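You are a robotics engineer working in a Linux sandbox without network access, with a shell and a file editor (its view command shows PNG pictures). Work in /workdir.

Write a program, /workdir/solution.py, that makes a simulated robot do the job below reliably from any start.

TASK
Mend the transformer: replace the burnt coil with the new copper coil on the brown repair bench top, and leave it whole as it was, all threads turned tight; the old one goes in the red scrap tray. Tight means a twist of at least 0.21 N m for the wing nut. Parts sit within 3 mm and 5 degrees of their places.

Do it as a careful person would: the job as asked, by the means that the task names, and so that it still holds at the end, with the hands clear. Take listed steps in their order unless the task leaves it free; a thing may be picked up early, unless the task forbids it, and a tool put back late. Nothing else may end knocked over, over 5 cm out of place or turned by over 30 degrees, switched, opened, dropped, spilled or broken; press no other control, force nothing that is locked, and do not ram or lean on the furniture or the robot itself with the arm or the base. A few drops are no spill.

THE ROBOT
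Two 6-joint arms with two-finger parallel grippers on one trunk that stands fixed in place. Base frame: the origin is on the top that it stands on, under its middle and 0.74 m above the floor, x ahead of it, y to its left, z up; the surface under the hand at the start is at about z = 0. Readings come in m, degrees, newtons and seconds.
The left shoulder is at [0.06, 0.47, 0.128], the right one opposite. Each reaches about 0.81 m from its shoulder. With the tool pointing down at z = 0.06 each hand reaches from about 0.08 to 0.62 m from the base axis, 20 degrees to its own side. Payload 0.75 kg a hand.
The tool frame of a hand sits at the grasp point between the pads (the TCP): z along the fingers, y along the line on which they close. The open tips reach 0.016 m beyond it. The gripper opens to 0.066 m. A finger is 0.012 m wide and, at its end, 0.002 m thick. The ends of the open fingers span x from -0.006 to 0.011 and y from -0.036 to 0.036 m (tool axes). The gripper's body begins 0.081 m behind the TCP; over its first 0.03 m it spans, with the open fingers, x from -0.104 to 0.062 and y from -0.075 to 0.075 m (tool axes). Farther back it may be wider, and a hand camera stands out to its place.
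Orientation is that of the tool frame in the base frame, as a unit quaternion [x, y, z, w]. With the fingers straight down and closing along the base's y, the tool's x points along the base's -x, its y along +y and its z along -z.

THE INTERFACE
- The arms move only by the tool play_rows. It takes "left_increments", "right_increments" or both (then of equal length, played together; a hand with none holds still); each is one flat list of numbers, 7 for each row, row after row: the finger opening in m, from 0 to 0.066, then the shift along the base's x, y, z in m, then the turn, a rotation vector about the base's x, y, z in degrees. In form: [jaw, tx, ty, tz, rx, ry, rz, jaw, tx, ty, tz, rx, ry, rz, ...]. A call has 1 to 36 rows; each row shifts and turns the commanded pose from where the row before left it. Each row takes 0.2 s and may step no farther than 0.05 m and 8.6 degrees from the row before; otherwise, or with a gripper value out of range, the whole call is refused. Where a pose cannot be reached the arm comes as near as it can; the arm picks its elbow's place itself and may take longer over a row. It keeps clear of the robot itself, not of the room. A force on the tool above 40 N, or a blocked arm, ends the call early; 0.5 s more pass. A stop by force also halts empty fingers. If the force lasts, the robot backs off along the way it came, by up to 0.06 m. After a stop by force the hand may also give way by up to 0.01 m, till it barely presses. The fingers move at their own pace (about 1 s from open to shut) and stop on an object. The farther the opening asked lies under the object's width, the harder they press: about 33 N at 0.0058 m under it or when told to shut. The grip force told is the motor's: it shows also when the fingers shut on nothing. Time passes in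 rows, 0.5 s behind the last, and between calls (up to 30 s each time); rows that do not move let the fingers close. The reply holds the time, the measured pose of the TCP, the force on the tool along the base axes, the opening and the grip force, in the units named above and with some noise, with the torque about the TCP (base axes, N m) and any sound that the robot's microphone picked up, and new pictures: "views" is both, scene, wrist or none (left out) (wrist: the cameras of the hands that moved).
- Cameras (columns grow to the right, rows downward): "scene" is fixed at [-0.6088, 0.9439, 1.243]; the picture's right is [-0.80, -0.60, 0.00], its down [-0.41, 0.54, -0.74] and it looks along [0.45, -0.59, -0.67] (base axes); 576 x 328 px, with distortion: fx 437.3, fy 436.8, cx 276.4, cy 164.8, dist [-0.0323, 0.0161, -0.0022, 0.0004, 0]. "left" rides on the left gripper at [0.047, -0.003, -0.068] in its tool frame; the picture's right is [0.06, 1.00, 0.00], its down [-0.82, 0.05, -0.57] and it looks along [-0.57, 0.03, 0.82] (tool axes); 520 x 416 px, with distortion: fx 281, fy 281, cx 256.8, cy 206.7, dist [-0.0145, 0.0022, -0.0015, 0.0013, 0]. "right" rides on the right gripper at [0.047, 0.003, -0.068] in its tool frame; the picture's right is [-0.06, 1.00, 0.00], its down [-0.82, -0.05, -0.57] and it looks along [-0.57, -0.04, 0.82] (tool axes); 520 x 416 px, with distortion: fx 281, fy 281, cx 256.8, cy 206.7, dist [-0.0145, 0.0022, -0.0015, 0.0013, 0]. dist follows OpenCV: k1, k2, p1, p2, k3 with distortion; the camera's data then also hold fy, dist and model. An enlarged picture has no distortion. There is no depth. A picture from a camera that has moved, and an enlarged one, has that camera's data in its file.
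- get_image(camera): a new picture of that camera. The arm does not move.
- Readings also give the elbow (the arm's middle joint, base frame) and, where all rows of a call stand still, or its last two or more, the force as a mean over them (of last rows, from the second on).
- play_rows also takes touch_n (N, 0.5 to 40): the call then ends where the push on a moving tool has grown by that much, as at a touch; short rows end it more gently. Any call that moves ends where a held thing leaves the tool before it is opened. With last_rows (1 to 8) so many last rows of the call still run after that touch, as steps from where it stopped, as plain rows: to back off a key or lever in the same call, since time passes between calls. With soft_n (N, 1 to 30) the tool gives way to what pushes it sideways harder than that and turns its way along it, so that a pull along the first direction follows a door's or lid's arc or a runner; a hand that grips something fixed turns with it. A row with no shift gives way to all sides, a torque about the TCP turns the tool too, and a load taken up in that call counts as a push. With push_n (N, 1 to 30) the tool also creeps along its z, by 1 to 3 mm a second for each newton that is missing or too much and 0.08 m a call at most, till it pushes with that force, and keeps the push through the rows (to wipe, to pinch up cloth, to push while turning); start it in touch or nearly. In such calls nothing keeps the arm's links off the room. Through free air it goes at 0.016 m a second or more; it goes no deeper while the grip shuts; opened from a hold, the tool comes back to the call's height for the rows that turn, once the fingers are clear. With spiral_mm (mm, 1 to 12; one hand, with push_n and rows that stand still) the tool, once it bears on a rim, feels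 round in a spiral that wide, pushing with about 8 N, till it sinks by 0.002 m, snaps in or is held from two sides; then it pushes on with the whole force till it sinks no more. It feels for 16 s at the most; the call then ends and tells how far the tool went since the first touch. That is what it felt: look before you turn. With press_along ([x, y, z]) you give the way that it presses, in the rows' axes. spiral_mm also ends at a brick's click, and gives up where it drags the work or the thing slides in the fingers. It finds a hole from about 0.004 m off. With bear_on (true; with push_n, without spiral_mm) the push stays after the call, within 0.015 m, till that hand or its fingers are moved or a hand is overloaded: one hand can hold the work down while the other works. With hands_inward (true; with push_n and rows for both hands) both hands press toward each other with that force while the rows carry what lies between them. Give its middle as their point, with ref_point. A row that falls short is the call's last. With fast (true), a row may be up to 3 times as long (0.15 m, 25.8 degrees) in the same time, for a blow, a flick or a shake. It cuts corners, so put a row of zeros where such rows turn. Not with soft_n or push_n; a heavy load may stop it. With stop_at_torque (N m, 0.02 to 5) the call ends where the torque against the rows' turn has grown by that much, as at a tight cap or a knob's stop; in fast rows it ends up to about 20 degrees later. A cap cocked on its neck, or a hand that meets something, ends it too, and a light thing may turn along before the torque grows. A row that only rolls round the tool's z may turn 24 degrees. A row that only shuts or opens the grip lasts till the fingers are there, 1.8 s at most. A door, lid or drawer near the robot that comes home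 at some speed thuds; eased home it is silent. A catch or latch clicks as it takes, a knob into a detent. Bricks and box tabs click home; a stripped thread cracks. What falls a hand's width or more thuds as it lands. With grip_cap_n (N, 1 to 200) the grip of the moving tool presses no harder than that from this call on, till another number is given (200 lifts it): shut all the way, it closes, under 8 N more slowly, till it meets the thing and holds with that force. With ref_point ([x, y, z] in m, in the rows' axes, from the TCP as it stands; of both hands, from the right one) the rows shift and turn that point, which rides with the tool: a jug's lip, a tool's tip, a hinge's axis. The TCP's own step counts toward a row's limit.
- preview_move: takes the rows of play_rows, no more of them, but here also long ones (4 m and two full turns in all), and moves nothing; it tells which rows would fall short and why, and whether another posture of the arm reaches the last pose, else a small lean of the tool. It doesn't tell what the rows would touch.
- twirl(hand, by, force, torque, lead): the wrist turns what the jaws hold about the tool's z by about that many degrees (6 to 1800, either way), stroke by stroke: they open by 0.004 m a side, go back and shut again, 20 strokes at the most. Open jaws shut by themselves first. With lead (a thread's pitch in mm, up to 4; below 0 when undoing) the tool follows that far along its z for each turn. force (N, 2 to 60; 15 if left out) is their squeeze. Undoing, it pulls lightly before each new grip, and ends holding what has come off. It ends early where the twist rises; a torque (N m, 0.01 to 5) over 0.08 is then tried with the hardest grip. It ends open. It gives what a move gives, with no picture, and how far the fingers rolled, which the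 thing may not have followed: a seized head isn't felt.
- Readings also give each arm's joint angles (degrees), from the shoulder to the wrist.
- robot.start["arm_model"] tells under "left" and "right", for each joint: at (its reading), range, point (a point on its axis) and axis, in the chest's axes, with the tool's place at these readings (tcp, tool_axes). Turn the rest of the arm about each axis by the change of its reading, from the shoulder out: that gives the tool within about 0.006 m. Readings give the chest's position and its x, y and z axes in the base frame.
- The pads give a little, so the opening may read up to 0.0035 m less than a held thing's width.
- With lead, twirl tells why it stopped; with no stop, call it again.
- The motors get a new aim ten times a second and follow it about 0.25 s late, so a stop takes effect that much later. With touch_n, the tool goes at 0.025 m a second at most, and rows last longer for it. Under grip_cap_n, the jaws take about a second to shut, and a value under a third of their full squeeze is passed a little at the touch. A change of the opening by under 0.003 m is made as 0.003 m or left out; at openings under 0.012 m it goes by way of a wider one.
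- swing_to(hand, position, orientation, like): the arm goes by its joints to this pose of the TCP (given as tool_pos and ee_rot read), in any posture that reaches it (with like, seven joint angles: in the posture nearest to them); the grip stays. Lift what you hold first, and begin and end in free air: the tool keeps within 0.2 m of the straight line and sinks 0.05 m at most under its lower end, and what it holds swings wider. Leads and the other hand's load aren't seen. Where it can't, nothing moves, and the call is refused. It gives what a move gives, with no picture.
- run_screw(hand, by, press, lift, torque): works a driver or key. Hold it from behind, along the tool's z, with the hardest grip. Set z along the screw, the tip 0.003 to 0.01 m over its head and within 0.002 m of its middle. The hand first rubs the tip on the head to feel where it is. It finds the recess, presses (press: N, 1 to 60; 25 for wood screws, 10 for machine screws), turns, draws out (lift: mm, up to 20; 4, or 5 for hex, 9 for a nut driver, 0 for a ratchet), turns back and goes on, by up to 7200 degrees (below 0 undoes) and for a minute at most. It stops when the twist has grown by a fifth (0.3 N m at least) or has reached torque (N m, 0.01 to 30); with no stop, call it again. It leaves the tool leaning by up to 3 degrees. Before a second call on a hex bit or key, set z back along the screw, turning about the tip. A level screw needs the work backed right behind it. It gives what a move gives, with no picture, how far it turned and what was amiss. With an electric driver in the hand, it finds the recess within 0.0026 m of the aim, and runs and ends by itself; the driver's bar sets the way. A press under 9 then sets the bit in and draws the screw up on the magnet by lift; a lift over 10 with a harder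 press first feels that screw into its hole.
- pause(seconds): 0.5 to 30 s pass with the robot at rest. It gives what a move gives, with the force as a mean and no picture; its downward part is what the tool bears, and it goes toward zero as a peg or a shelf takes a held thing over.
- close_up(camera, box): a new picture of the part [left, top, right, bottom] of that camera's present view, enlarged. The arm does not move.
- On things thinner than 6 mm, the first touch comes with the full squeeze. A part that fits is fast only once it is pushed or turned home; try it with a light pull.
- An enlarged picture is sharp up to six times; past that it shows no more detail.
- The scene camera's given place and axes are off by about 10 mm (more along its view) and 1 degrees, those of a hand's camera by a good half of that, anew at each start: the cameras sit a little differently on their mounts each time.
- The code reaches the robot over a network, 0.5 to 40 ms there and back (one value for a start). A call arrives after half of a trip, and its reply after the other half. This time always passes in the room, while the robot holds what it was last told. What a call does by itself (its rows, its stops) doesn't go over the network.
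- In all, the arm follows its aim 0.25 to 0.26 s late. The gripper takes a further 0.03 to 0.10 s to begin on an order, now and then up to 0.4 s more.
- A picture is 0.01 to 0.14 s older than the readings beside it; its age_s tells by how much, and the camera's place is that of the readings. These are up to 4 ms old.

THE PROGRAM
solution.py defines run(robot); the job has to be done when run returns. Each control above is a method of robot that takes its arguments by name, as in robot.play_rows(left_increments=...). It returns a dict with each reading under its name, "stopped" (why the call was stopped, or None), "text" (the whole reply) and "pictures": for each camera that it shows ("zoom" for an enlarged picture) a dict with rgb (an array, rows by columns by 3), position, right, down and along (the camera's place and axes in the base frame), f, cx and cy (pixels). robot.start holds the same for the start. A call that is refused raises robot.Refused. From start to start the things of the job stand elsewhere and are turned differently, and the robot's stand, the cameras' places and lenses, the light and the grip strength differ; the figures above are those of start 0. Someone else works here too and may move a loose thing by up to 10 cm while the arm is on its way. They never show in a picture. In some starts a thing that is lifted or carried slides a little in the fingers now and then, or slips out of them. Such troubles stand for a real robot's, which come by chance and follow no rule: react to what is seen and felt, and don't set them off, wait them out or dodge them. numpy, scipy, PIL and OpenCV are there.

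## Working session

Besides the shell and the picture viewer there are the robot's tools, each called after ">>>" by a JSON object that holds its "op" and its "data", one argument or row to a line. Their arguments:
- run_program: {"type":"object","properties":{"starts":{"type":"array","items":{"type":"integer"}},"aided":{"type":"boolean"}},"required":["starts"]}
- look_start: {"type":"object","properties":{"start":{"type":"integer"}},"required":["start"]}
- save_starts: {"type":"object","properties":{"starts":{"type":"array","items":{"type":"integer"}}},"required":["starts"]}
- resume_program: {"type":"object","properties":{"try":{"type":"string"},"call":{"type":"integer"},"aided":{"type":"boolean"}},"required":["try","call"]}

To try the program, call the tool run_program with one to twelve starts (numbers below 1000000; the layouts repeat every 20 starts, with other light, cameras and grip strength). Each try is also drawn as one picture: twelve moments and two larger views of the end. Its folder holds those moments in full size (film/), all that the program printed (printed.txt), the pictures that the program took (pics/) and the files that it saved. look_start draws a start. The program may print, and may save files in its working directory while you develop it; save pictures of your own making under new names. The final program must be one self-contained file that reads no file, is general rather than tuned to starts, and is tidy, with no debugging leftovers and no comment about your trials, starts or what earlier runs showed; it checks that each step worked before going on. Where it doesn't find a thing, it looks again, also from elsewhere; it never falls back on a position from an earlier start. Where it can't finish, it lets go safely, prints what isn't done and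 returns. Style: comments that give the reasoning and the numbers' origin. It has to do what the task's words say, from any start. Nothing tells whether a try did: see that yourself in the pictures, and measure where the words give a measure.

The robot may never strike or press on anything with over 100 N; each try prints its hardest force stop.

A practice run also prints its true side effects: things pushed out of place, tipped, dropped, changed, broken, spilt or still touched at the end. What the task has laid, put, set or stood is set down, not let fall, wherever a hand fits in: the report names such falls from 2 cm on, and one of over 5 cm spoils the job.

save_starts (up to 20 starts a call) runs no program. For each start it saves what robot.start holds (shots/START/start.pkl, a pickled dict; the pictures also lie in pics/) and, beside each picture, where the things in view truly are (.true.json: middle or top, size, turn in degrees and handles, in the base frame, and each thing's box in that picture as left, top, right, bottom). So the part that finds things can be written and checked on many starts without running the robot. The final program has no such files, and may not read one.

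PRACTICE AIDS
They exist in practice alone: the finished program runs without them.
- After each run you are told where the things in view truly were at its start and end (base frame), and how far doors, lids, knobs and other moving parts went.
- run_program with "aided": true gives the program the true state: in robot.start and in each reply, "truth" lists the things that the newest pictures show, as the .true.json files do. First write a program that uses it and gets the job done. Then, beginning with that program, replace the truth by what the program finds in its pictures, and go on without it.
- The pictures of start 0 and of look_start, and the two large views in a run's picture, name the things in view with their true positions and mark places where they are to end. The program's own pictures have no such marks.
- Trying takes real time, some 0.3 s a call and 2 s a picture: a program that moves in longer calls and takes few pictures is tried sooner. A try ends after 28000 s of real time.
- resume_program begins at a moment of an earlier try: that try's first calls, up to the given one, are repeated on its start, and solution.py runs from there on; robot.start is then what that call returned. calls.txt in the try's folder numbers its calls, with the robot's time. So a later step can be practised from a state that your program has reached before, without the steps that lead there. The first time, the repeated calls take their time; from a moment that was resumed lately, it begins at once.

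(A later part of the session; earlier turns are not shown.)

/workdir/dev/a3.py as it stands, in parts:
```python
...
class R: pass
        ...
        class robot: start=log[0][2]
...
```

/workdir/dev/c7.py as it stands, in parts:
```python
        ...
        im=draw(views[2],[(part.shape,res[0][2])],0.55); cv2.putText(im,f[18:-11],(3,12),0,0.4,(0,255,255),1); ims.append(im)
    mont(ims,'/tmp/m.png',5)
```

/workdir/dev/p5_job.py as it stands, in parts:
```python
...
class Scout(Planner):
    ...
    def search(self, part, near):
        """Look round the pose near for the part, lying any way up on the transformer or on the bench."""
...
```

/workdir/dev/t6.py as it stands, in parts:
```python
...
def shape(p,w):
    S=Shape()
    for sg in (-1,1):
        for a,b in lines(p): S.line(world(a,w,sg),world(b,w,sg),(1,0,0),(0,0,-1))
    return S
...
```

>>> {"op": "run_program", "data": {
  "starts": [307,308,309,310,311,312,313]
}}

```text
start 307: the program ran to its end; ended at 1172 s after 845 calls; force stops 0; side effects: none; picture: runs/074_start307/film.png
truly, at the start (base frame, m): copper coil middle [0.205, 0.015, 0.056], turned -90.0 degrees; copper coil middle [0.097, -0.31, 0.03], turned 82.0 degrees; copper coil middle [0.205, -0.095, 0.056], turned -90.0 degrees; clamp channel middle [0.205, -0.04, 0.093], turned -90.0 degrees; wing nut middle [0.205, 0.046, 0.107], turned -90.0 degrees; wing nut middle [0.205, -0.126, 0.107], turned -90.0 degrees; burnt coil middle [0.205, -0.04, 0.056], turned -90.0 degrees; red scrap tray top [0.235, 0.235, 0.004], turned -90.0 degrees; leaflet middle [0.436, -0.092, 0.133], turned -101.0 degrees; transformer core middle [0.205, -0.04, 0.057], turned -90.0 degrees; red scrap tray middle [0.235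, 0.235, 0.015], turned -90.0 degrees
truly, at the end (base frame, m): copper coil middle [0.205, 0.015, 0.056], turned -90.0 degrees; copper coil middle [0.205, -0.04, 0.056], turned 90.0 degrees; copper coil middle [0.205, -0.095, 0.056], turned -90.0 degrees; clamp channel middle [0.205, -0.039, 0.093], turned -90.0 degrees; wing nut middle [0.205, 0.046, 0.107], turned -144.0 degrees; wing nut middle [0.205, -0.126, 0.107], turned 52.0 degrees; burnt coil middle [0.236, 0.235, 0.034], turned -54.0 degrees; red scrap tray top [0.235, 0.235, 0.004], turned -90.0 degrees; red scrap tray middle [0.235, 0.235, 0.015], turned -90.0 degrees; yellow wound tooth middle [-0.065, -0.3, 0.034], turned -84.0 degrees; transformer core middle [0.205, -0.04, 0.057], turned -90.0 degrees; leaflet middle [0.436, -0.092, 0.133], turned -101.0 degrees
The transformer is mended and the burnt coil is in the scrap tray.

start 308: the program ran to its end; ended at 1202 s after 858 calls; force stops 0; side effects: none; picture: runs/074_start308/film.png
truly, at the start (base frame, m): copper coil middle [0.155, 0.015, 0.056], turned -90.0 degrees; copper coil middle [-0.042, -0.162, 0.03], turned 56.0 degrees; copper coil middle [0.155, -0.095, 0.056], turned -90.0 degrees; clamp channel middle [0.155, -0.04, 0.093], turned -90.0 degrees; wing nut middle [0.155, 0.046, 0.107], turned -90.0 degrees; wing nut middle [0.155, -0.126, 0.107], turned -90.0 degrees; burnt coil middle [0.155, -0.04, 0.056], turned -90.0 degrees; red scrap tray top [0.185, 0.235, 0.004], turned -90.0 degrees; leaflet middle [0.448, 0.033, 0.133], turned -97.0 degrees; transformer core middle [0.155, -0.04, 0.057], turned -90.0 degrees; red scrap tray middle [0.185, 0.235, 0.015], turned -90.0 degrees
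truly, at the end (base frame, m): copper coil middle [0.155, 0.015, 0.056], turned -90.0 degrees; copper coil middle [0.155, -0.04, 0.056], turned 90.0 degrees; copper coil middle [0.155, -0.095, 0.056], turned -90.0 degrees; clamp channel middle [0.155, -0.04, 0.093], turned -90.0 degrees; wing nut middle [0.155, 0.046, 0.107], turned -162.0 degrees; wing nut middle [0.155, -0.126, 0.107], turned 59.0 degrees; burnt coil middle [0.185, 0.239, 0.034], turned -60.0 degrees; red scrap tray top [0.185, 0.235, 0.004], turned -90.0 degrees; red scrap tray middle [0.185, 0.235, 0.015], turned -90.0 degrees; transformer core middle [0.155, -0.04, 0.057], turned -90.0 degrees; leaflet middle [0.448, 0.033, 0.133], turned -97.0 degrees
The transformer is mended and the burnt coil is in the scrap tray.

start 309: the program ran to its end; ended at 1230 s after 904 calls; force stops 0; side effects: none; picture: runs/074_start309/film.png
truly, at the start (base frame, m): copper coil middle [0.105, -0.035, 0.056], turned -90.0 degrees; copper coil middle [-0.174, -0.218, 0.03], turned -142.0 degrees; copper coil middle [0.105, -0.145, 0.056], turned -90.0 degrees; clamp channel middle [0.105, -0.09, 0.093], turned -90.0 degrees; wing nut middle [0.105, -0.004, 0.107], turned -90.0 degrees; wing nut middle [0.105, -0.176, 0.107], turned -90.0 degrees; burnt coil middle [0.105, -0.09, 0.056], turned -90.0 degrees; red scrap tray top [0.135, 0.185, 0.004], turned -90.0 degrees; red scrap tray middle [0.135, 0.185, 0.015], turned -90.0 degrees
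truly, at the end (base frame, m): copper coil middle [0.105, -0.035, 0.056], turned -90.0 degrees; copper coil middle [0.106, -0.09, 0.056], turned 90.0 degrees; copper coil middle [0.105, -0.145, 0.056], turned -90.0 degrees; laminated bar middle [0.105, -0.091, 0.088], turned -90.0 degrees; clamp channel middle [0.105, -0.09, 0.093], turned -90.0 degrees; wing nut middle [0.105, -0.004, 0.107], turned 44.0 degrees; wing nut middle [0.105, -0.176, 0.107], turned 64.0 degrees; burnt coil middle [0.137, 0.185, 0.034], turned -75.0 degrees; red scrap tray top [0.135, 0.185, 0.004], turned -90.0 degrees; red scrap tray middle [0.135, 0.185, 0.015], turned -90.0 degrees; transformer core middle [0.105, -0.09, 0.057], turned -90.0 degrees; yellow wound tooth middle [-0.165, -0.35, 0.034], turned -84.0 degrees; leaflet middle [0.383, -0.009, 0.133], turned -79.0 degrees
The transformer is mended and the burnt coil is in the scrap tray.

start 310: the program ran to its end; ended at 1253 s after 898 calls; force stops 0; side effects: none; picture: runs/074_start310/film.png
truly, at the start (base frame, m): copper coil middle [0.155, 0.015, 0.056], turned -90.0 degrees; copper coil middle [0.048, -0.107, 0.03], turned 100.0 degrees; copper coil middle [0.155, -0.095, 0.056], turned -90.0 degrees; laminated bar middle [0.155, -0.04, 0.088], turned -90.0 degrees; clamp channel middle [0.155, -0.04, 0.093], turned -90.0 degrees; wing nut middle [0.155, 0.046, 0.107], turned -90.0 degrees; wing nut middle [0.155, -0.126, 0.107], turned -90.0 degrees; burnt coil middle [0.155, -0.04, 0.056], turned -90.0 degrees; red scrap tray top [0.185, 0.235, 0.004], turned -90.0 degrees; leaflet middle [0.336, -0.143, 0.133], turned -94.0 degrees; red scrap tray middle [0.185, 0.235, 0.015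], turned -90.0 degrees; transformer core middle [0.155, -0.04, 0.057], turned -90.0 degrees
truly, at the end (base frame, m): copper coil middle [0.155, 0.015, 0.056], turned -90.0 degrees; copper coil middle [0.155, -0.04, 0.056], turned 90.0 degrees; copper coil middle [0.155, -0.095, 0.056], turned -90.0 degrees; clamp channel middle [0.155, -0.041, 0.093], turned -90.0 degrees; wing nut middle [0.155, 0.046, 0.107], turned -153.0 degrees; wing nut middle [0.155, -0.126, 0.107], turned 54.0 degrees; burnt coil middle [0.183, 0.238, 0.034], turned -62.0 degrees; red scrap tray top [0.185, 0.235, 0.004], turned -90.0 degrees; red scrap tray middle [0.185, 0.235, 0.015], turned -90.0 degrees; leaflet middle [0.336, -0.143, 0.133], turned -94.0 degrees; transformer core middle [0.155, -0.04, 0.057], turned -90.0 degrees
The transformer is mended and the burnt coil is in the scrap tray.

start 311: the program ran to its end; ended at 1146 s after 829 calls; force stops 0; side effects: none; picture: runs/074_start311/film.png
truly, at the start (base frame, m): copper coil middle [0.155, 0.015, 0.056], turned -90.0 degrees; copper coil middle [-0.037, -0.133, 0.03], turned 14.0 degrees; copper coil middle [0.155, -0.095, 0.056], turned -90.0 degrees; clamp channel middle [0.155, -0.04, 0.093], turned -90.0 degrees; wing nut middle [0.155, -0.126, 0.107], turned -90.0 degrees; burnt coil middle [0.155, -0.04, 0.056], turned -90.0 degrees; red scrap tray top [0.185, 0.235, 0.004], turned -90.0 degrees; leaflet middle [0.353, -0.127, 0.133], turned -100.0 degrees; red scrap tray middle [0.185, 0.235, 0.015], turned -90.0 degrees; transformer core middle [0.155, -0.04, 0.057], turned -90.0 degrees
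truly, at the end (base frame, m): copper coil middle [0.155, 0.015, 0.056], turned -90.0 degrees; copper coil middle [0.155, -0.04, 0.056], turned -90.0 degrees; copper coil middle [0.155, -0.095, 0.056], turned -90.0 degrees; clamp channel middle [0.155, -0.039, 0.093], turned -90.0 degrees; wing nut middle [0.155, 0.046, 0.107], turned -138.0 degrees; wing nut middle [0.155, -0.126, 0.107], turned 56.0 degrees; burnt coil middle [0.183, 0.239, 0.034], turned -59.0 degrees; red scrap tray top [0.185, 0.235, 0.004], turned -90.0 degrees; red scrap tray middle [0.185, 0.235, 0.015], turned -90.0 degrees; leaflet middle [0.353, -0.127, 0.133], turned -100.0 degrees; yellow wound tooth middle [-0.115, -0.3, 0.034], turned -84.0 degrees; transformer core middle [0.155, -0.04, 0.057], turned -90.0 degrees
The transformer is mended and the burnt coil is in the scrap tray.

start 312: the program ran to its end; ended at 1241 s after 892 calls; force stops 0; side effects: none; picture: runs/074_start312/film.png
truly, at the start (base frame, m): copper coil middle [0.255, 0.115, 0.056], turned -90.0 degrees; copper coil middle [0.018, -0.11, 0.03], turned 168.0 degrees; copper coil middle [0.255, 0.005, 0.056], turned -90.0 degrees; clamp channel middle [0.255, 0.06, 0.093], turned -90.0 degrees; wing nut middle [0.255, 0.146, 0.107], turned -90.0 degrees; wing nut middle [0.255, -0.026, 0.107], turned -90.0 degrees; burnt coil middle [0.255, 0.06, 0.056], turned -90.0 degrees; red scrap tray top [0.285, 0.335, 0.004], turned -90.0 degrees; red scrap tray middle [0.285, 0.335, 0.015], turned -90.0 degrees; leaflet middle [0.484, 0.09, 0.133], turned -86.0 degrees; transformer core middle [0.255, 0.06, 0.057], turned -90.0 degrees
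truly, at the end (base frame, m): copper coil middle [0.255, 0.115, 0.056], turned -90.0 degrees; copper coil middle [0.255, 0.06, 0.056], turned 90.0 degrees; copper coil middle [0.255, 0.005, 0.056], turned -90.0 degrees; clamp channel middle [0.256, 0.06, 0.093], turned -90.0 degrees; wing nut middle [0.255, 0.146, 0.107], turned -138.0 degrees; wing nut middle [0.255, -0.026, 0.107], turned 38.0 degrees; burnt coil middle [0.282, 0.338, 0.034], turned -29.0 degrees; red scrap tray top [0.285, 0.335, 0.004], turned -90.0 degrees; yellow wound tooth middle [-0.015, -0.2, 0.034], turned -84.0 degrees; red scrap tray middle [0.285, 0.335, 0.015], turned -90.0 degrees; transformer core middle [0.255, 0.06, 0.057], turned -90.0 degrees; leaflet middle [0.484, 0.09, 0.133], turned -86.0 degrees
The transformer is mended and the burnt coil is in the scrap tray.

start 313: the program ran to its end; ended at 1264 s after 906 calls; force stops 0; side effects: none; picture: runs/074_start313/film.png
truly, at the start (base frame, m): copper coil middle [0.155, 0.015, 0.056], turned -90.0 degrees; copper coil middle [0.08, -0.201, 0.03], turned -7.0 degrees; copper coil middle [0.155, -0.095, 0.056], turned -90.0 degrees; laminated bar middle [0.155, -0.04, 0.088], turned -90.0 degrees; clamp channel middle [0.155, -0.04, 0.093], turned -90.0 degrees; wing nut middle [0.155, 0.046, 0.107], turned -90.0 degrees; wing nut middle [0.155, -0.126, 0.107], turned -90.0 degrees; burnt coil middle [0.155, -0.04, 0.056], turned -90.0 degrees; red scrap tray top [0.185, 0.235, 0.004], turned -90.0 degrees; leaflet middle [0.398, -0.097, 0.133], turned -96.0 degrees; transformer core middle [0.155, -0.04, 0.057], turned -90.0 degrees; red scrap tray middle [0.185, 0.235, 0.015], turned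 -90.0 degrees
truly, at the end (base frame, m): copper coil middle [0.155, 0.015, 0.056], turned -90.0 degrees; copper coil middle [0.155, -0.04, 0.056], turned -90.0 degrees; copper coil middle [0.155, -0.095, 0.056], turned -90.0 degrees; laminated bar middle [0.155, -0.04, 0.088], turned -90.0 degrees; clamp channel middle [0.155, -0.04, 0.093], turned -90.0 degrees; wing nut middle [0.155, 0.046, 0.107], turned -138.0 degrees; wing nut middle [0.155, -0.126, 0.107], turned 56.0 degrees; burnt coil middle [0.183, 0.238, 0.034], turned -61.0 degrees; red scrap tray top [0.185, 0.235, 0.004], turned -90.0 degrees; red scrap tray middle [0.185, 0.235, 0.015], turned -90.0 degrees; transformer core middle [0.155, -0.04, 0.057], turned -90.0 degrees; leaflet middle [0.398, -0.097, 0.133], turned -96.0 degrees
The transformer is mended and the burnt coil is in the scrap tray.
```

>>> {"op": "run_program", "data": {
  "starts": [314,315,316,317,318,319]
}}

```text
start 314: the program ran to its end; ended at 1200 s after 901 calls; force stops 0; side effects: none; picture: runs/075_start314/film.png
truly, at the start (base frame, m): copper coil middle [0.255, 0.015, 0.056], turned -90.0 degrees; copper coil middle [0.195, -0.374, 0.03], turned -38.0 degrees; copper coil middle [0.255, -0.095, 0.056], turned -90.0 degrees; clamp channel middle [0.255, -0.04, 0.093], turned -90.0 degrees; wing nut middle [0.255, 0.046, 0.107], turned -90.0 degrees; wing nut middle [0.255, -0.126, 0.107], turned -90.0 degrees; burnt coil middle [0.255, -0.04, 0.056], turned -90.0 degrees; red scrap tray top [0.285, 0.235, 0.004], turned -90.0 degrees; transformer core middle [0.255, -0.04, 0.057], turned -90.0 degrees; red scrap tray middle [0.285, 0.235, 0.015], turned -90.0 degrees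; leaflet middle [0.453, -0.175, 0.133], turned -90.0 degrees; yellow wound tooth middle [-0.015, -0.3, 0.034], turned -84.0 degrees
truly, at the end (base frame, m): copper coil middle [0.255, 0.015, 0.056], turned -90.0 degrees; copper coil middle [0.255, -0.04, 0.056], turned -90.0 degrees; copper coil middle [0.255, -0.095, 0.056], turned -90.0 degrees; laminated bar middle [0.255, -0.041, 0.088], turned -90.0 degrees; clamp channel middle [0.256, -0.039, 0.093], turned -90.0 degrees; wing nut middle [0.255, 0.046, 0.107], turned -136.0 degrees; wing nut middle [0.255, -0.126, 0.107], turned 31.0 degrees; burnt coil middle [0.286, 0.235, 0.034], turned -46.0 degrees; red scrap tray top [0.285, 0.235, 0.004], turned -90.0 degrees; yellow wound tooth middle [-0.015, -0.3, 0.034], turned -84.0 degrees; red scrap tray middle [0.285, 0.235, 0.015], turned -90.0 degrees; transformer core middle [0.255, -0.04, 0.057], turned -90.0 degrees; leaflet middle [0.453, -0.175, 0.133], turned -90.0 degrees
The transformer is mended and the burnt coil is in the scrap tray.

start 315: the program ran to its end; ended at 1199 s after 851 calls; force stops 0; side effects: none; picture: runs/075_start315/film.png
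truly, at the start (base frame, m): copper coil middle [0.105, 0.015, 0.056], turned -90.0 degrees; copper coil middle [0.103, -0.25, 0.03], turned -10.0 degrees; copper coil middle [0.105, -0.095, 0.056], turned -90.0 degrees; laminated bar middle [0.105, -0.04, 0.088], turned -90.0 degrees; clamp channel middle [0.105, -0.04, 0.093], turned -90.0 degrees; wing nut middle [0.105, 0.046, 0.107], turned -90.0 degrees; wing nut middle [0.105, -0.126, 0.107], turned -90.0 degrees; burnt coil middle [0.105, -0.04, 0.056], turned -90.0 degrees; red scrap tray top [0.135, 0.235, 0.004], turned -90.0 degrees; leaflet middle [0.357, -0.127, 0.133], turned -92.0 degrees; red scrap tray middle [0.135, 0.235, 0.015], turned -90.0 degrees; transformer core middle [0.105, -0.04, 0.057], turned -90.0 degrees
truly, at the end (base frame, m): copper coil middle [0.105, 0.015, 0.056], turned -90.0 degrees; copper coil middle [0.105, -0.04, 0.056], turned 90.0 degrees; copper coil middle [0.105, -0.095, 0.056], turned -90.0 degrees; laminated bar middle [0.104, -0.04, 0.088], turned -90.0 degrees; clamp channel middle [0.105, -0.04, 0.093], turned -90.0 degrees; wing nut middle [0.105, 0.046, 0.107], turned -141.0 degrees; wing nut middle [0.105, -0.126, 0.107], turned -149.0 degrees; burnt coil middle [0.135, 0.236, 0.034], turned -72.0 degrees; red scrap tray top [0.135, 0.235, 0.004], turned -90.0 degrees; red scrap tray middle [0.135, 0.235, 0.015], turned -90.0 degrees; leaflet middle [0.357, -0.127, 0.133], turned -92.0 degrees; transformer core middle [0.105, -0.04, 0.057], turned -90.0 degrees
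The transformer is mended and the burnt coil is in the scrap tray.

start 316: the program ran to its end; ended at 1266 s after 928 calls; force stops 0; side effects: none; picture: runs/075_start316/film.png
truly, at the start (base frame, m): copper coil middle [0.105, -0.035, 0.056], turned -90.0 degrees; copper coil middle [0.004, -0.237, 0.03], turned -86.0 degrees; copper coil middle [0.105, -0.145, 0.056], turned -90.0 degrees; clamp channel middle [0.105, -0.09, 0.093], turned -90.0 degrees; wing nut middle [0.105, -0.004, 0.107], turned -90.0 degrees; wing nut middle [0.105, -0.176, 0.107], turned -90.0 degrees; burnt coil middle [0.105, -0.09, 0.056], turned -90.0 degrees; red scrap tray top [0.135, 0.185, 0.004], turned -90.0 degrees; leaflet middle [0.307, -0.207, 0.133], turned -95.0 degrees
truly, at the end (base frame, m): copper coil middle [0.105, -0.035, 0.056], turned -90.0 degrees; copper coil middle [0.105, -0.09, 0.056], turned -90.0 degrees; copper coil middle [0.105, -0.145, 0.056], turned -90.0 degrees; clamp channel middle [0.104, -0.091, 0.093], turned -90.0 degrees; wing nut middle [0.105, -0.004, 0.107], turned -141.0 degrees; wing nut middle [0.105, -0.176, 0.107], turned 55.0 degrees; burnt coil middle [0.135, 0.185, 0.034], turned -75.0 degrees; red scrap tray top [0.135, 0.185, 0.004], turned -90.0 degrees; leaflet middle [0.307, -0.207, 0.133], turned -95.0 degrees; red scrap tray middle [0.135, 0.185, 0.015], turned -90.0 degrees; transformer core middle [0.105, -0.09, 0.057], turned -90.0 degrees; yellow wound tooth middle [-0.165, -0.35, 0.034], turned -84.0 degrees
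The transformer is mended and the burnt coil is in the scrap tray.

start 317: the program ran to its end; ended at 1149 s after 857 calls; force stops 0; side effects: none; picture: runs/075_start317/film.png
truly, at the start (base frame, m): copper coil middle [0.205, 0.015, 0.056], turned -90.0 degrees; copper coil middle [0.189, -0.234, 0.03], turned -156.0 degrees; copper coil middle [0.205, -0.095, 0.056], turned -90.0 degrees; laminated bar middle [0.205, -0.04, 0.088], turned -90.0 degrees; clamp channel middle [0.205, -0.04, 0.093], turned -90.0 degrees; wing nut middle [0.205, 0.046, 0.107], turned -90.0 degrees; wing nut middle [0.205, -0.126, 0.107], turned -90.0 degrees; burnt coil middle [0.205, -0.04, 0.056], turned -90.0 degrees; red scrap tray top [0.235, 0.235, 0.004], turned -90.0 degrees; leaflet middle [0.466, 0.028, 0.133], turned -99.0 degrees; transformer core middle [0.205, -0.04, 0.057], turned -90.0 degrees; red scrap tray middle [0.235, 0.235, 0.015], turned -90.0 degrees
truly, at the end (base frame, m): copper coil middle [0.205, 0.015, 0.056], turned -90.0 degrees; copper coil middle [0.205, -0.04, 0.056], turned -90.0 degrees; copper coil middle [0.205, -0.095, 0.056], turned -90.0 degrees; laminated bar middle [0.206, -0.039, 0.088], turned -90.0 degrees; clamp channel middle [0.206, -0.041, 0.093], turned -90.0 degrees; wing nut middle [0.205, 0.046, 0.107], turned -149.0 degrees; wing nut middle [0.205, -0.126, 0.107], turned 40.0 degrees; burnt coil middle [0.235, 0.238, 0.034], turned -53.0 degrees; red scrap tray top [0.235, 0.235, 0.004], turned -90.0 degrees; red scrap tray middle [0.235, 0.235, 0.015], turned -90.0 degrees; yellow wound tooth middle [-0.065, -0.3, 0.034], turned -84.0 degrees; transformer core middle [0.205,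 -0.04, 0.057], turned -90.0 degrees; leaflet middle [0.466, 0.028, 0.133], turned -99.0 degrees
The transformer is mended and the burnt coil is in the scrap tray.

start 318: the program ran to its end; ended at 1209 s after 862 calls; force stops 0; side effects: none; picture: runs/075_start318/film.png
truly, at the start (base frame, m): copper coil middle [0.205, -0.035, 0.056], turned -90.0 degrees; copper coil middle [-0.026, -0.24, 0.03], turned 18.0 degrees; copper coil middle [0.205, -0.145, 0.056], turned -90.0 degrees; laminated bar middle [0.205, -0.09, 0.088], turned -90.0 degrees; clamp channel middle [0.205, -0.09, 0.093], turned -90.0 degrees; wing nut middle [0.205, -0.004, 0.107], turned -90.0 degrees; wing nut middle [0.205, -0.176, 0.107], turned -90.0 degrees; burnt coil middle [0.205, -0.09, 0.056], turned -90.0 degrees; red scrap tray top [0.235, 0.185, 0.004], turned -90.0 degrees; red scrap tray middle [0.235, 0.185, 0.015], turned -90.0 degrees; transformer core middle [0.205, -0.09, 0.057], turned -90.0 degrees; leaflet middle [0.468, -0.118, 0.133], turned -96.0 degrees
truly, at the end (base frame, m): copper coil middle [0.205, -0.035, 0.056], turned -90.0 degrees; copper coil middle [0.205, -0.09, 0.056], turned -90.0 degrees; copper coil middle [0.205, -0.145, 0.056], turned -90.0 degrees; laminated bar middle [0.205, -0.089, 0.088], turned -90.0 degrees; clamp channel middle [0.205, -0.089, 0.093], turned -90.0 degrees; wing nut middle [0.205, -0.004, 0.107], turned 39.0 degrees; wing nut middle [0.205, -0.176, 0.107], turned 53.0 degrees; burnt coil middle [0.236, 0.183, 0.034], turned -58.0 degrees; red scrap tray top [0.235, 0.185, 0.004], turned -90.0 degrees; red scrap tray middle [0.235, 0.185, 0.015], turned -90.0 degrees; transformer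 core middle [0.205, -0.09, 0.057], turned -90.0 degrees; yellow wound tooth middle [-0.065, -0.35, 0.034], turned -84.0 degrees; leaflet middle [0.468, -0.118, 0.133], turned -96.0 degrees
The transformer is mended and the burnt coil is in the scrap tray.

start 319: the program ran to its end; ended at 1212 s after 866 calls; force stops 0; side effects: none; picture: runs/075_start319/film.png
truly, at the start (base frame, m): copper coil middle [0.105, 0.015, 0.056], turned -90.0 degrees; copper coil middle [0.04, -0.221, 0.03], turned -54.0 degrees; copper coil middle [0.105, -0.095, 0.056], turned -90.0 degrees; clamp channel middle [0.105, -0.04, 0.093], turned -90.0 degrees; wing nut middle [0.105, 0.046, 0.107], turned -90.0 degrees; wing nut middle [0.105, -0.126, 0.107], turned -90.0 degrees; burnt coil middle [0.105, -0.04, 0.056], turned -90.0 degrees; red scrap tray top [0.135, 0.235, 0.004], turned -90.0 degrees; leaflet middle [0.276, -0.168, 0.133], turned -93.0 degrees; transformer core middle [0.105, -0.04, 0.057], turned -90.0 degrees; red scrap tray middle [0.135, 0.235, 0.015], turned -90.0 degrees
truly, at the end (base frame, m): copper coil middle [0.105, 0.015, 0.056], turned -90.0 degrees; copper coil middle [0.105, -0.039, 0.056], turned -90.0 degrees; copper coil middle [0.105, -0.095, 0.056], turned -90.0 degrees; clamp channel middle [0.105, -0.039, 0.093], turned -90.0 degrees; wing nut middle [0.105, 0.046, 0.107], turned 44.0 degrees; wing nut middle [0.105, -0.126, 0.107], turned 53.0 degrees; burnt coil middle [0.134, 0.236, 0.034], turned -73.0 degrees; red scrap tray top [0.135, 0.235, 0.004], turned -90.0 degrees; leaflet middle [0.276, -0.168, 0.133], turned -93.0 degrees; red scrap tray middle [0.135, 0.235, 0.015], turned -90.0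 degrees; transformer core middle [0.105, -0.04, 0.057], turned -90.0 degrees; yellow wound tooth middle [-0.165, -0.3, 0.034], turned -84.0 degrees
The transformer is mended and the burnt coil is in the scrap tray.
```

```bash
cd /workdir; md5sum solution.py dev/old/r073/solution.py; ls runs/073_start303 runs/073_start303/film; ls runs/073_start303/pics | wc -l; tail -25 runs/073_start303/calls.txt | cut -c1-220
```

```text
60e4b37e2498c63400adc00f14206873  solution.py
60e4b37e2498c63400adc00f14206873  dev/old/r073/solution.py
runs/073_start303:
calls.txt
film
film.png
pics
printed.txt
solution.py

runs/073_start303/film:
00_0s.png
01_42s.png
02_93s.png
03_128s.png
04_199s.png
05_281s.png
06_390s.png
07_537s.png
08_743s.png
09_870s.png
10_1018s.png
11_1167s.png
538
835 1136.7 s close_up
836 1138.3 s play_rows
837 1140.0 s play_rows
838 1141.3 s play_rows
839 1142.7 s play_rows
840 1142.7 s get_image
841 1142.7 s close_up
842 1145.0 s play_rows
843 1146.4 s play_rows
844 1147.7 s play_rows
845 1149.1 s play_rows
846 1150.4 s play_rows
847 1151.5 s play_rows
848 1152.7 s play_rows
849 1153.8 s play_rows
850 1154.9 s play_rows
851 1156.0 s play_rows
852 1157.2 s play_rows
853 1158.3 s play_rows
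854 1159.5 s play_rows
855 1160.6 s play_rows
856 1161.3 s play_rows
857 1162.7 s play_rows
858 1162.8 s preview_move
859 1167.3 s play_rows
```

View /workdir/runs/073_start303/film.png

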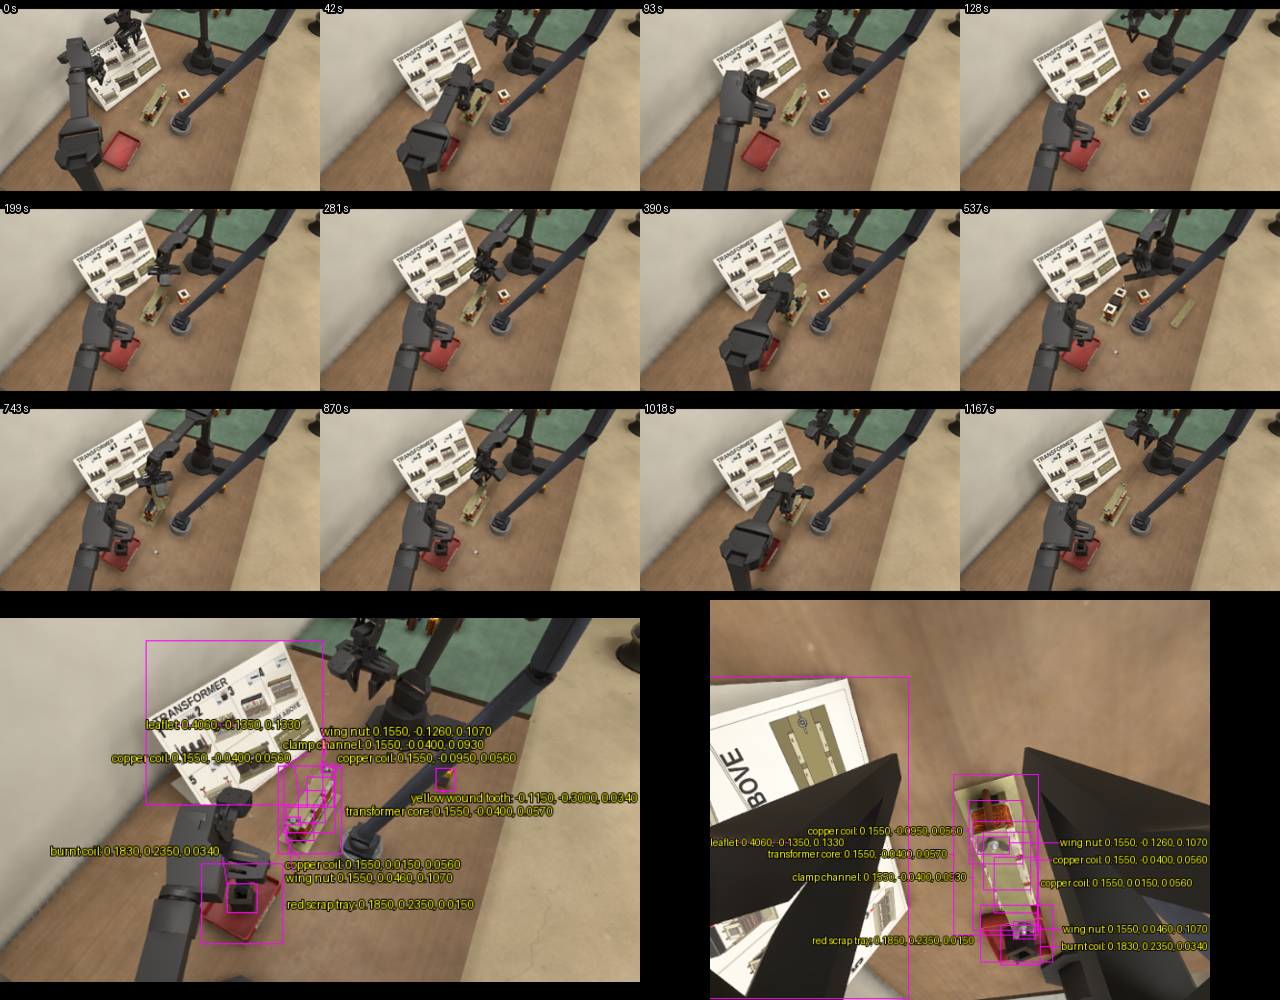

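```bash
cd /workdir; for d in runs/07[345]_start3*; do echo "$d swing_to: $(grep swing_to $d/calls.txt | awk '{printf "%s(%ss) ",$1,$2}') long gaps: $(awk 'NR>1{if($2-t>9 && $4!="play_rows")printf "%s(%.0fs) ",$1,$2}{t=$2}' $d/calls.txt)"; done | cut -c6-200; sed -n 790,830p runs/073_start303/calls.txt | awk '{printf "%s:%s:%s  ",$1,$2,substr($4,1,4)}'; echo; python3 - <<'EOF'
import cv2,glob,numpy as np
T=[]
for d in sorted(glob.glob('/workdir/runs/07[345]_start3*')):
    im=cv2.imread(sorted(glob.glob(d+'/film/*.png'))[-1]); h,w=im.shape[:2]
    im=cv2.resize(im[int(h*.12):int(h*.98),int(w*.2):int(w*.72)],(300,282),interpolation=cv2.INTER_CUBIC)
    cv2.putText(im,d[-3:],(4,18),0,0.6,(0,255,255),2); T.append(im)
cv2.imwrite('/tmp/m.png',np.vstack([np.hstack(T[k:k+5]) for k in range(0,20,5)]))
EOF
```

```text
073_start300 swing_to: 1(0.8s) 3(3.6s)  long gaps: 93(180s) 
073_start301 swing_to: 1(0.7s) 3(3.5s)  long gaps: 93(176s) 
073_start302 swing_to: 1(0.7s) 3(3.5s) 401(573.0s) 562(780.3s)  long gaps: 93(182s) 
073_start303 swing_to: 1(0.8s) 3(3.8s)  long gaps: 93(177s) 
073_start304 swing_to: 1(0.8s) 3(3.4s)  long gaps: 93(186s) 
073_start305 swing_to: 1(0.7s) 3(3.6s)  long gaps: 91(166s) 
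073_start306 swing_to: 1(0.8s) 3(3.4s)  long gaps: 93(189s) 
074_start307 swing_to: 1(0.8s) 3(3.7s)  long gaps: 91(186s) 
074_start308 swing_to: 1(0.8s) 3(3.6s)  long gaps: 91(188s) 
074_start309 swing_to: 1(0.8s) 3(3.4s)  long gaps: 93(186s) 
074_start310 swing_to: 1(0.8s) 3(3.6s)  long gaps: 91(173s) 
074_start311 swing_to: 1(0.8s) 3(3.4s)  long gaps: 93(175s) 
074_start312 swing_to: 1(0.8s) 3(3.6s) 507(736.8s)  long gaps: 91(187s) 
074_start313 swing_to: 1(0.8s) 3(3.4s) 489(711.2s) 517(748.2s)  long gaps: 91(186s) 
075_start314 swing_to: 1(0.8s) 3(3.4s)  long gaps: 91(185s) 
075_start315 swing_to: 1(0.7s) 3(3.6s)  long gaps: 93(181s) 
075_start316 swing_to: 1(0.8s) 3(3.5s) 388(569.7s) 415(602.9s)  long gaps: 91(183s) 
075_start317 swing_to: 1(0.8s) 3(3.8s)  long gaps: 93(178s) 
075_start318 swing_to: 1(0.8s) 3(3.6s)  long gaps: 93(189s) 
075_start319 swing_to: 1(0.8s) 3(3.5s)  long gaps: 91(184s) 
790:1083.0:play  791:1083.0:get_  792:1083.0:clos  793:1085.5:play  794:1086.9:play  795:1086.9:get_  796:1086.9:clos  797:1089.0:play  798:1090.3:play  799:1091.7:play  800:1092.8:play  801:1093.9:play  802:1095.1:play  803:1096.2:play  804:1097.3:play  805:1098.5:play  806:1099.6:play  807:1100.7:play  808:1101.9:play  809:1103.0:play  810:1104.1:play  811:1105.3:play  812:1106.4:play  813:1107.5:play  814:1108.7:play  815:1109.9:play  816:1111.0:play  817:1112.2:play  818:1113.3:play  819:1114.4:play  820:1115.6:play  821:1116.7:play  822:1117.8:play  823:1119.0:play  824:1120.1:play  825:1121.2:play  826:1122.4:play  827:1123.5:play  828:1124.2:play  829:1125.6:play  830:1125.7:prev  
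```

View /tmp/m.png

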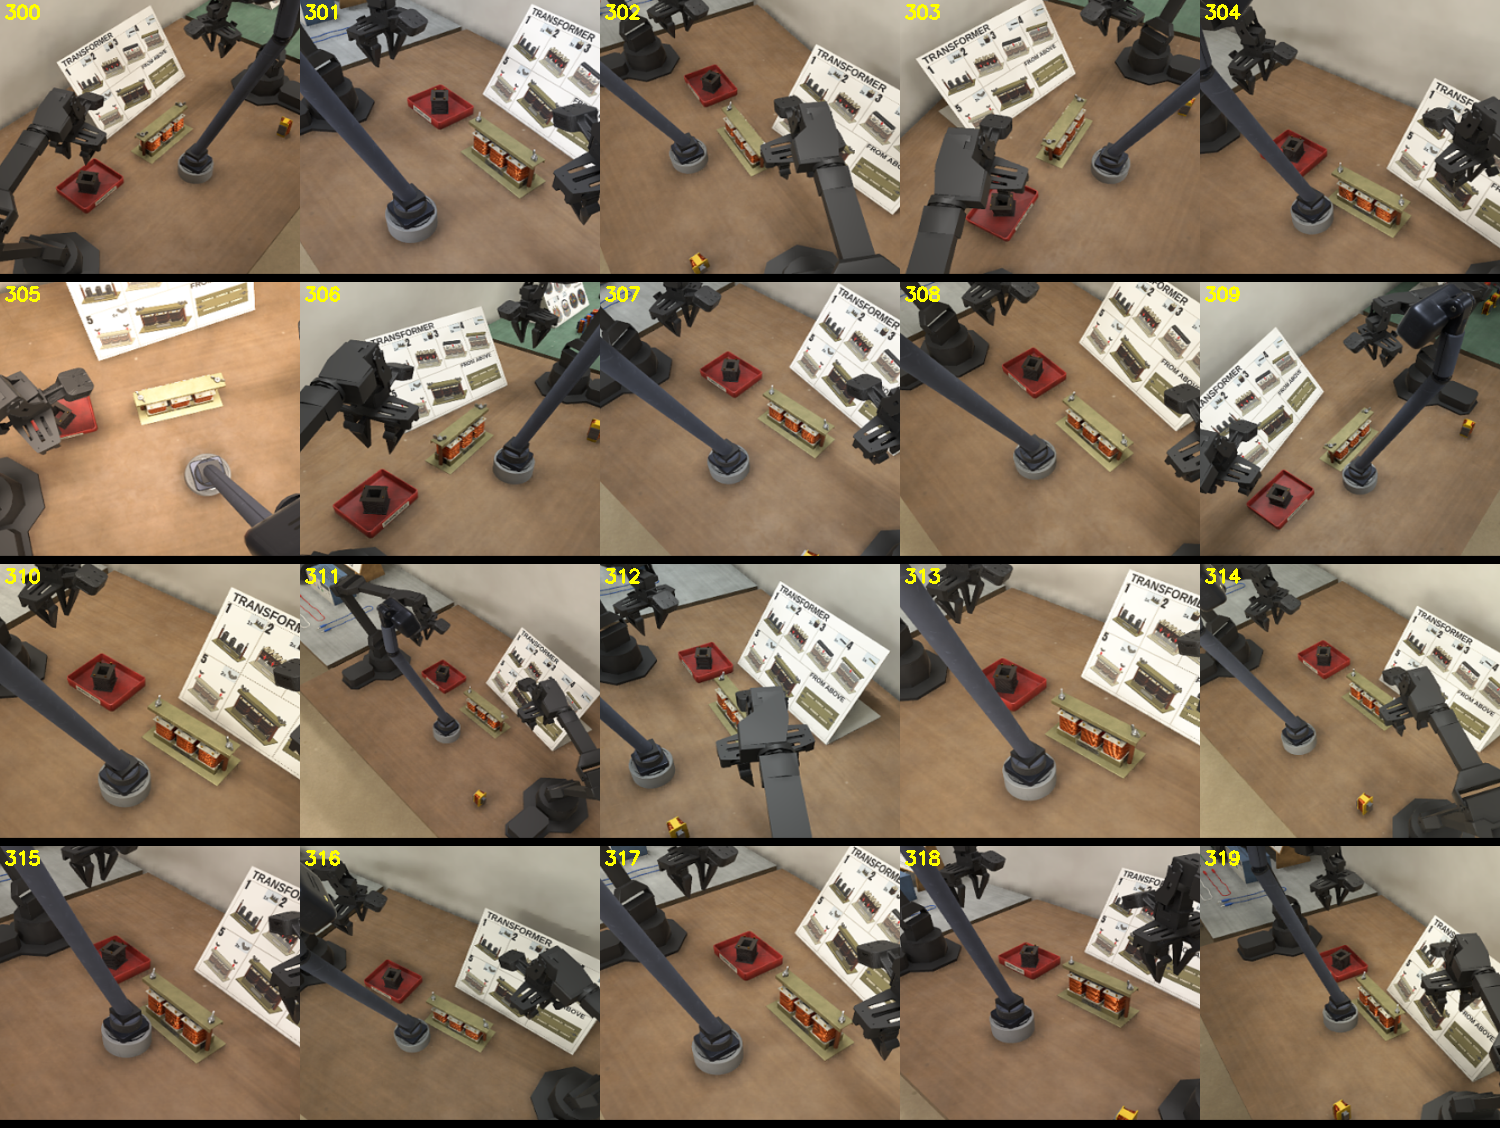

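```bash
cd /workdir; ls runs/073_start302/pics | sed -n 1,6p; python3 - <<'EOF'
import cv2,glob,numpy as np,os,re
rows=[]
for d,n in (('073_start302',401),('073_start302',562),('074_start312',507),('074_start313',489),('074_start313',517),('075_start316',388),('075_start316',415)):
    F=sorted((int(os.path.basename(f).split('_')[0]),f) for f in glob.glob('runs/%s/pics/*'%d) if re.search(r'_(left|right)\.(png|jpg)$',f))
    b=[x for x in F if x[0]<n][-1:]; a=[x for x in F if x[0]>n][:4]
    row=[]
    for k,f in b+a:
        im=cv2.resize(cv2.imread(f),(260,208),interpolation=cv2.INTER_AREA); cv2.putText(im,'%s @%d: %d'%(d[-3:],n,k),(4,16),0,0.5,(0,255,255),2); row.append(im)
    rows.append(np.hstack(row))
cv2.imwrite('/tmp/m.png',np.vstack(rows))
EOF
cat > solution.py <<'EOF'
import numpy as np
def run(robot):
    r = robot.start
    w = 0.004
    print('at the end of tightening: torque', r['right_torque'], 'width', r['right_grip_width'], 'q6', r['right_joint angles'][6])
    for k in range(26):
        r = robot.play_rows(right_increments=[w, 0, 0, 0, 0, 0, 3] + [w, 0, 0, 0, 0, 0, 0] * 2)
        print(r['right_joint angles'][6], r['right_torque'][2], end=' | ')
    for k in range(8):
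        r = robot.play_rows(right_increments=[w, 0, 0, 0, 0, 0, 8] * 2 + [w, 0, 0, 0, 0, 0, 0] * 2)
        print(r['right_joint angles'][6], r['right_torque'][2], end=' | ')
EOF
```

```text
000_left.json
000_left.png
000_right.json
000_right.png
000_scene.json
000_scene.png
```

View /tmp/m.png

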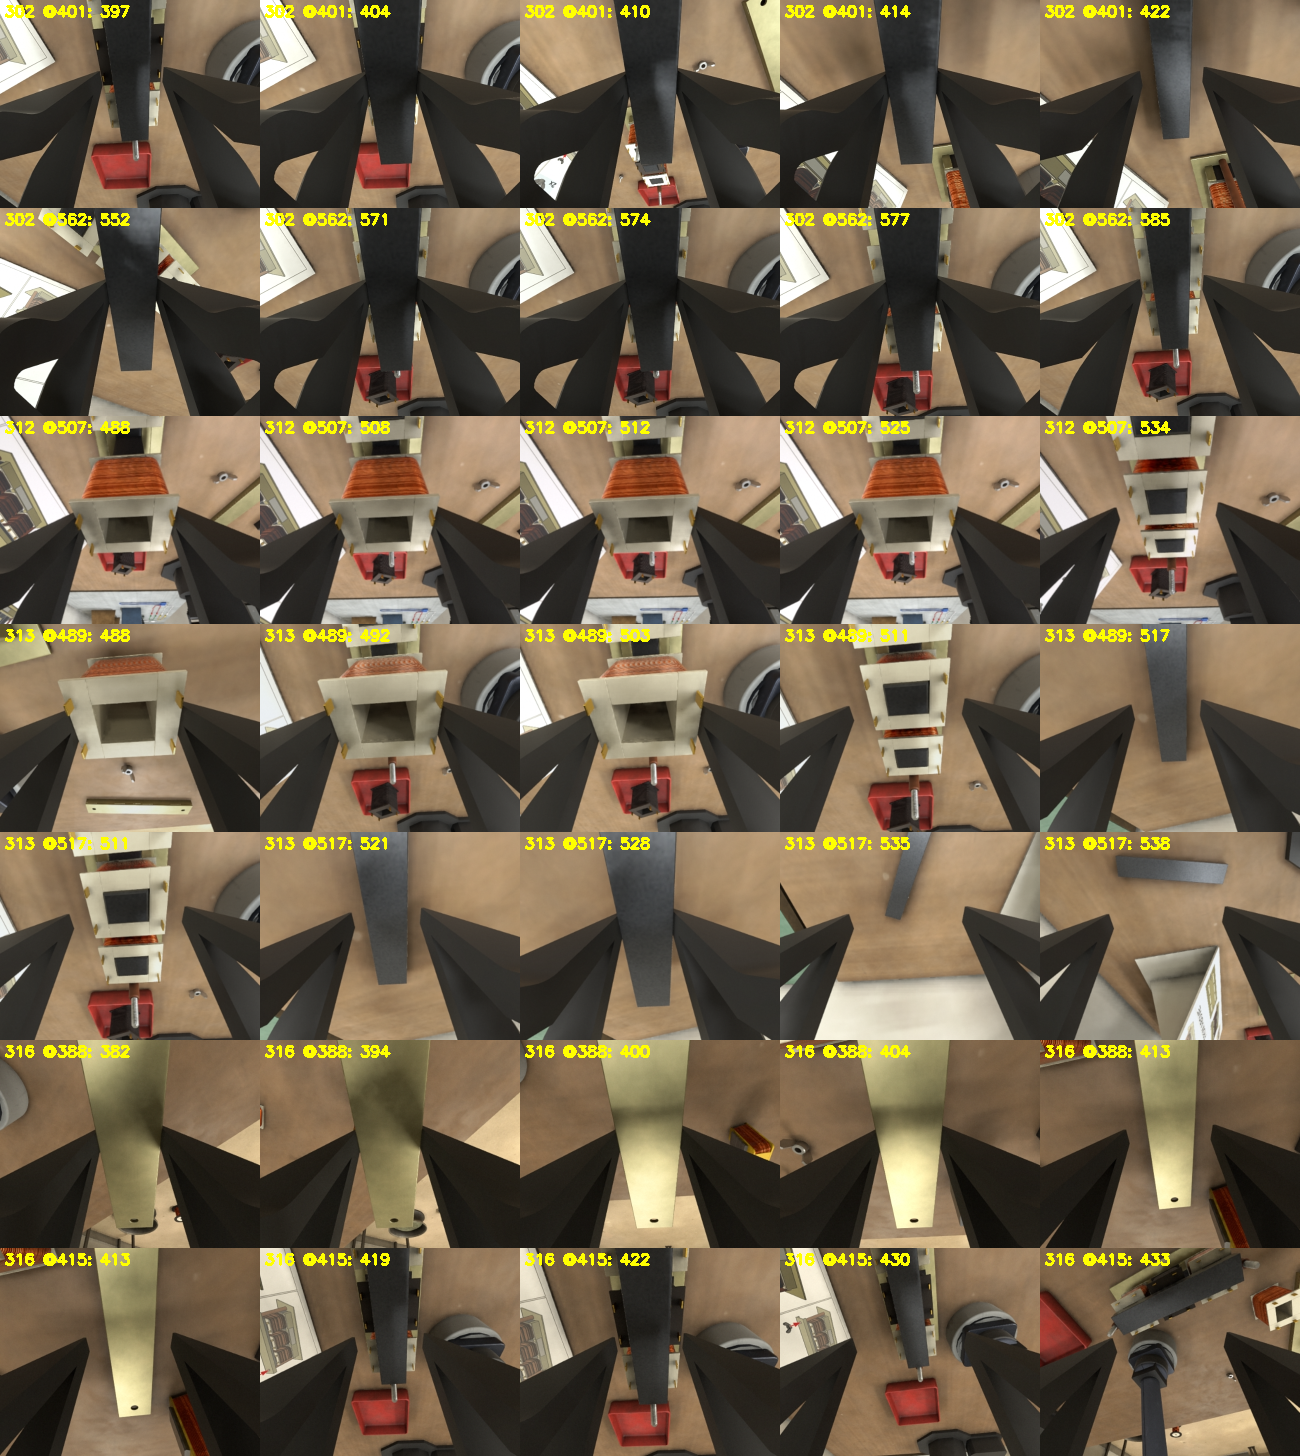

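>>> {"op": "resume_program", "data": {
  "try": "073_start303",
  "call": 827
}}

```text
start 303: the program ran to its end; ended at 1163 s after 34 calls; force stops 0; side effects: trafo nut2 is still touched; picture: runs/076_start303/film.png
truly, at the start (base frame, m): copper coil middle [0.155, 0.015, 0.056], turned -90.0 degrees; copper coil middle [0.052, -0.159, 0.03], turned -130.0 degrees; copper coil middle [0.155, -0.095, 0.056], turned -90.0 degrees; clamp channel middle [0.155, -0.04, 0.093], turned -90.0 degrees; wing nut middle [0.155, 0.046, 0.107], turned -90.0 degrees; wing nut middle [0.155, -0.126, 0.107], turned -90.0 degrees; burnt coil middle [0.155, -0.04, 0.056], turned -90.0 degrees; red scrap tray top [0.185, 0.235, 0.004], turned -90.0 degrees; leaflet middle [0.406, -0.135, 0.133], turned -106.0 degrees; transformer core middle [0.155, -0.04, 0.057], turned -90.0 degrees; red scrap tray middle [0.185, 0.235, 0.015], turned -90.0 degrees
truly, at the end (base frame, m): copper coil middle [0.155, 0.015, 0.056], turned -90.0 degrees; copper coil middle [0.155, -0.04, 0.056], turned -90.0 degrees; copper coil middle [0.155, -0.095, 0.056], turned -90.0 degrees; clamp channel middle [0.155, -0.04, 0.094], turned -90.0 degrees; wing nut middle [0.155, 0.046, 0.107], turned -155.0 degrees; wing nut middle [0.155, -0.126, 0.108], turned 128.0 degrees; burnt coil middle [0.183, 0.235, 0.034], turned -62.0 degrees; transformer core middle [0.155, -0.04, 0.057], turned -90.0 degrees; red scrap tray middle [0.185, 0.235, 0.015], turned -90.0 degrees; leaflet middle [0.406, -0.135, 0.133], turned -106.0 degrees; yellow wound tooth middle [-0.115, -0.3, 0.034], turned -84.0 degrees
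at the end of tightening: torque [0.26, -0.32, 0.67] width 0.0122 q6 124.4
123.2 0.25 | 120.9 0.02 | 118.1 -0.07 | 115.0 0.01 | 112.2 -0.07 | 109.4 -0.12 | 106.4 -0.13 | 103.4 -0.15 | 100.8 -0.22 | 97.0 -0.15 | 94.0 -0.15 | 91.1 -0.17 | 87.5 -0.12 | 84.2 -0.07 | 81.7 -0.1 | 78.6 -0.11 | 75.2 -0.05 | 72.0 0.02 | 68.6 0.07 | 66.1 -0.05 | 62.9 -0.08 | 60.4 -0.25 | 57.9 -0.43 | 54.8 -0.38 | 51.6 -0.4 | 48.7 -0.34 | 31.7 -0.24 | 14.4 -0.09 | -1.9 -0.08 | -18.2 -0.11 | -34.1 -0.04 | -50.1 -0.08 | -65.8 -0.12 | -81.5 -0.11 |
```

```bash
cd /workdir; cp dev/old/r073/solution.py solution.py; md5sum solution.py
```

```text
60e4b37e2498c63400adc00f14206873  solution.py
```

```bash
cd /workdir; python3 - <<'EOF'
import cv2,glob,numpy as np,os,re
rows=[]
for d,n in (('073_start302',401),('073_start302',562),('074_start312',507),('074_start313',489),('074_start313',517),('075_start316',388),('075_start316',415)):
    F=sorted((int(os.path.basename(f).split('_')[0]),f) for f in glob.glob('runs/%s/pics/*'%d) if re.search(r'_(left|right)\.(png|jpg)$',f))
    F=[x for x in F if x[0]>0]
    L=[l.split() for l in open('runs/%s/calls.txt'%d)]
    C=[int(l[0]) for l in L if len(l)>3 and l[3]=='get_image']
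    print(d,n,len(F),len(C),' '.join(l[3][:4] for l in L if l[0].isdigit() and n-6<=int(l[0])<=n+14))
    P=list(zip(C,[f for _,f in F]))
    row=[]
    for k,f in [x for x in P if x[0]<n][-2:]+[x for x in P if x[0]>n][:3]:
        im=cv2.resize(cv2.imread(f),(240,192),interpolation=cv2.INTER_AREA); cv2.putText(im,'%s @%d: %d'%(d[-3:],n,k),(4,16),0,0.5,(0,255,255),2); row.append(im)
    rows.append(np.hstack(row))
cv2.imwrite('/tmp/m.png',np.vstack(rows))
EOF
```

```text
073_start302 401 158 158 get_ clos play play play play swin prev play prev play get_ prev play get_ prev play get_ prev play prev
073_start302 562 158 158 play play get_ clos prev play swin prev play get_ prev play get_ prev play get_ prev prev play get_ clos
074_start312 507 157 157 play play get_ clos prev play swin prev play get_ prev play get_ prev play get_ prev prev play get_ clos
074_start313 489 157 157 play play get_ clos prev play swin prev play get_ prev play get_ prev play get_ prev prev play get_ clos
074_start313 517 157 157 play play get_ clos prev play swin prev play get_ prev play get_ prev play get_ prev prev play get_ clos
075_start316 388 160 160 play get_ clos play play play swin prev play get_ prev play get_ prev play get_ prev prev play get_ clos
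075_start316 415 160 160 get_ clos prev prev prev play swin prev play get_ prev play get_ prev play get_ prev prev play get_ clos
```

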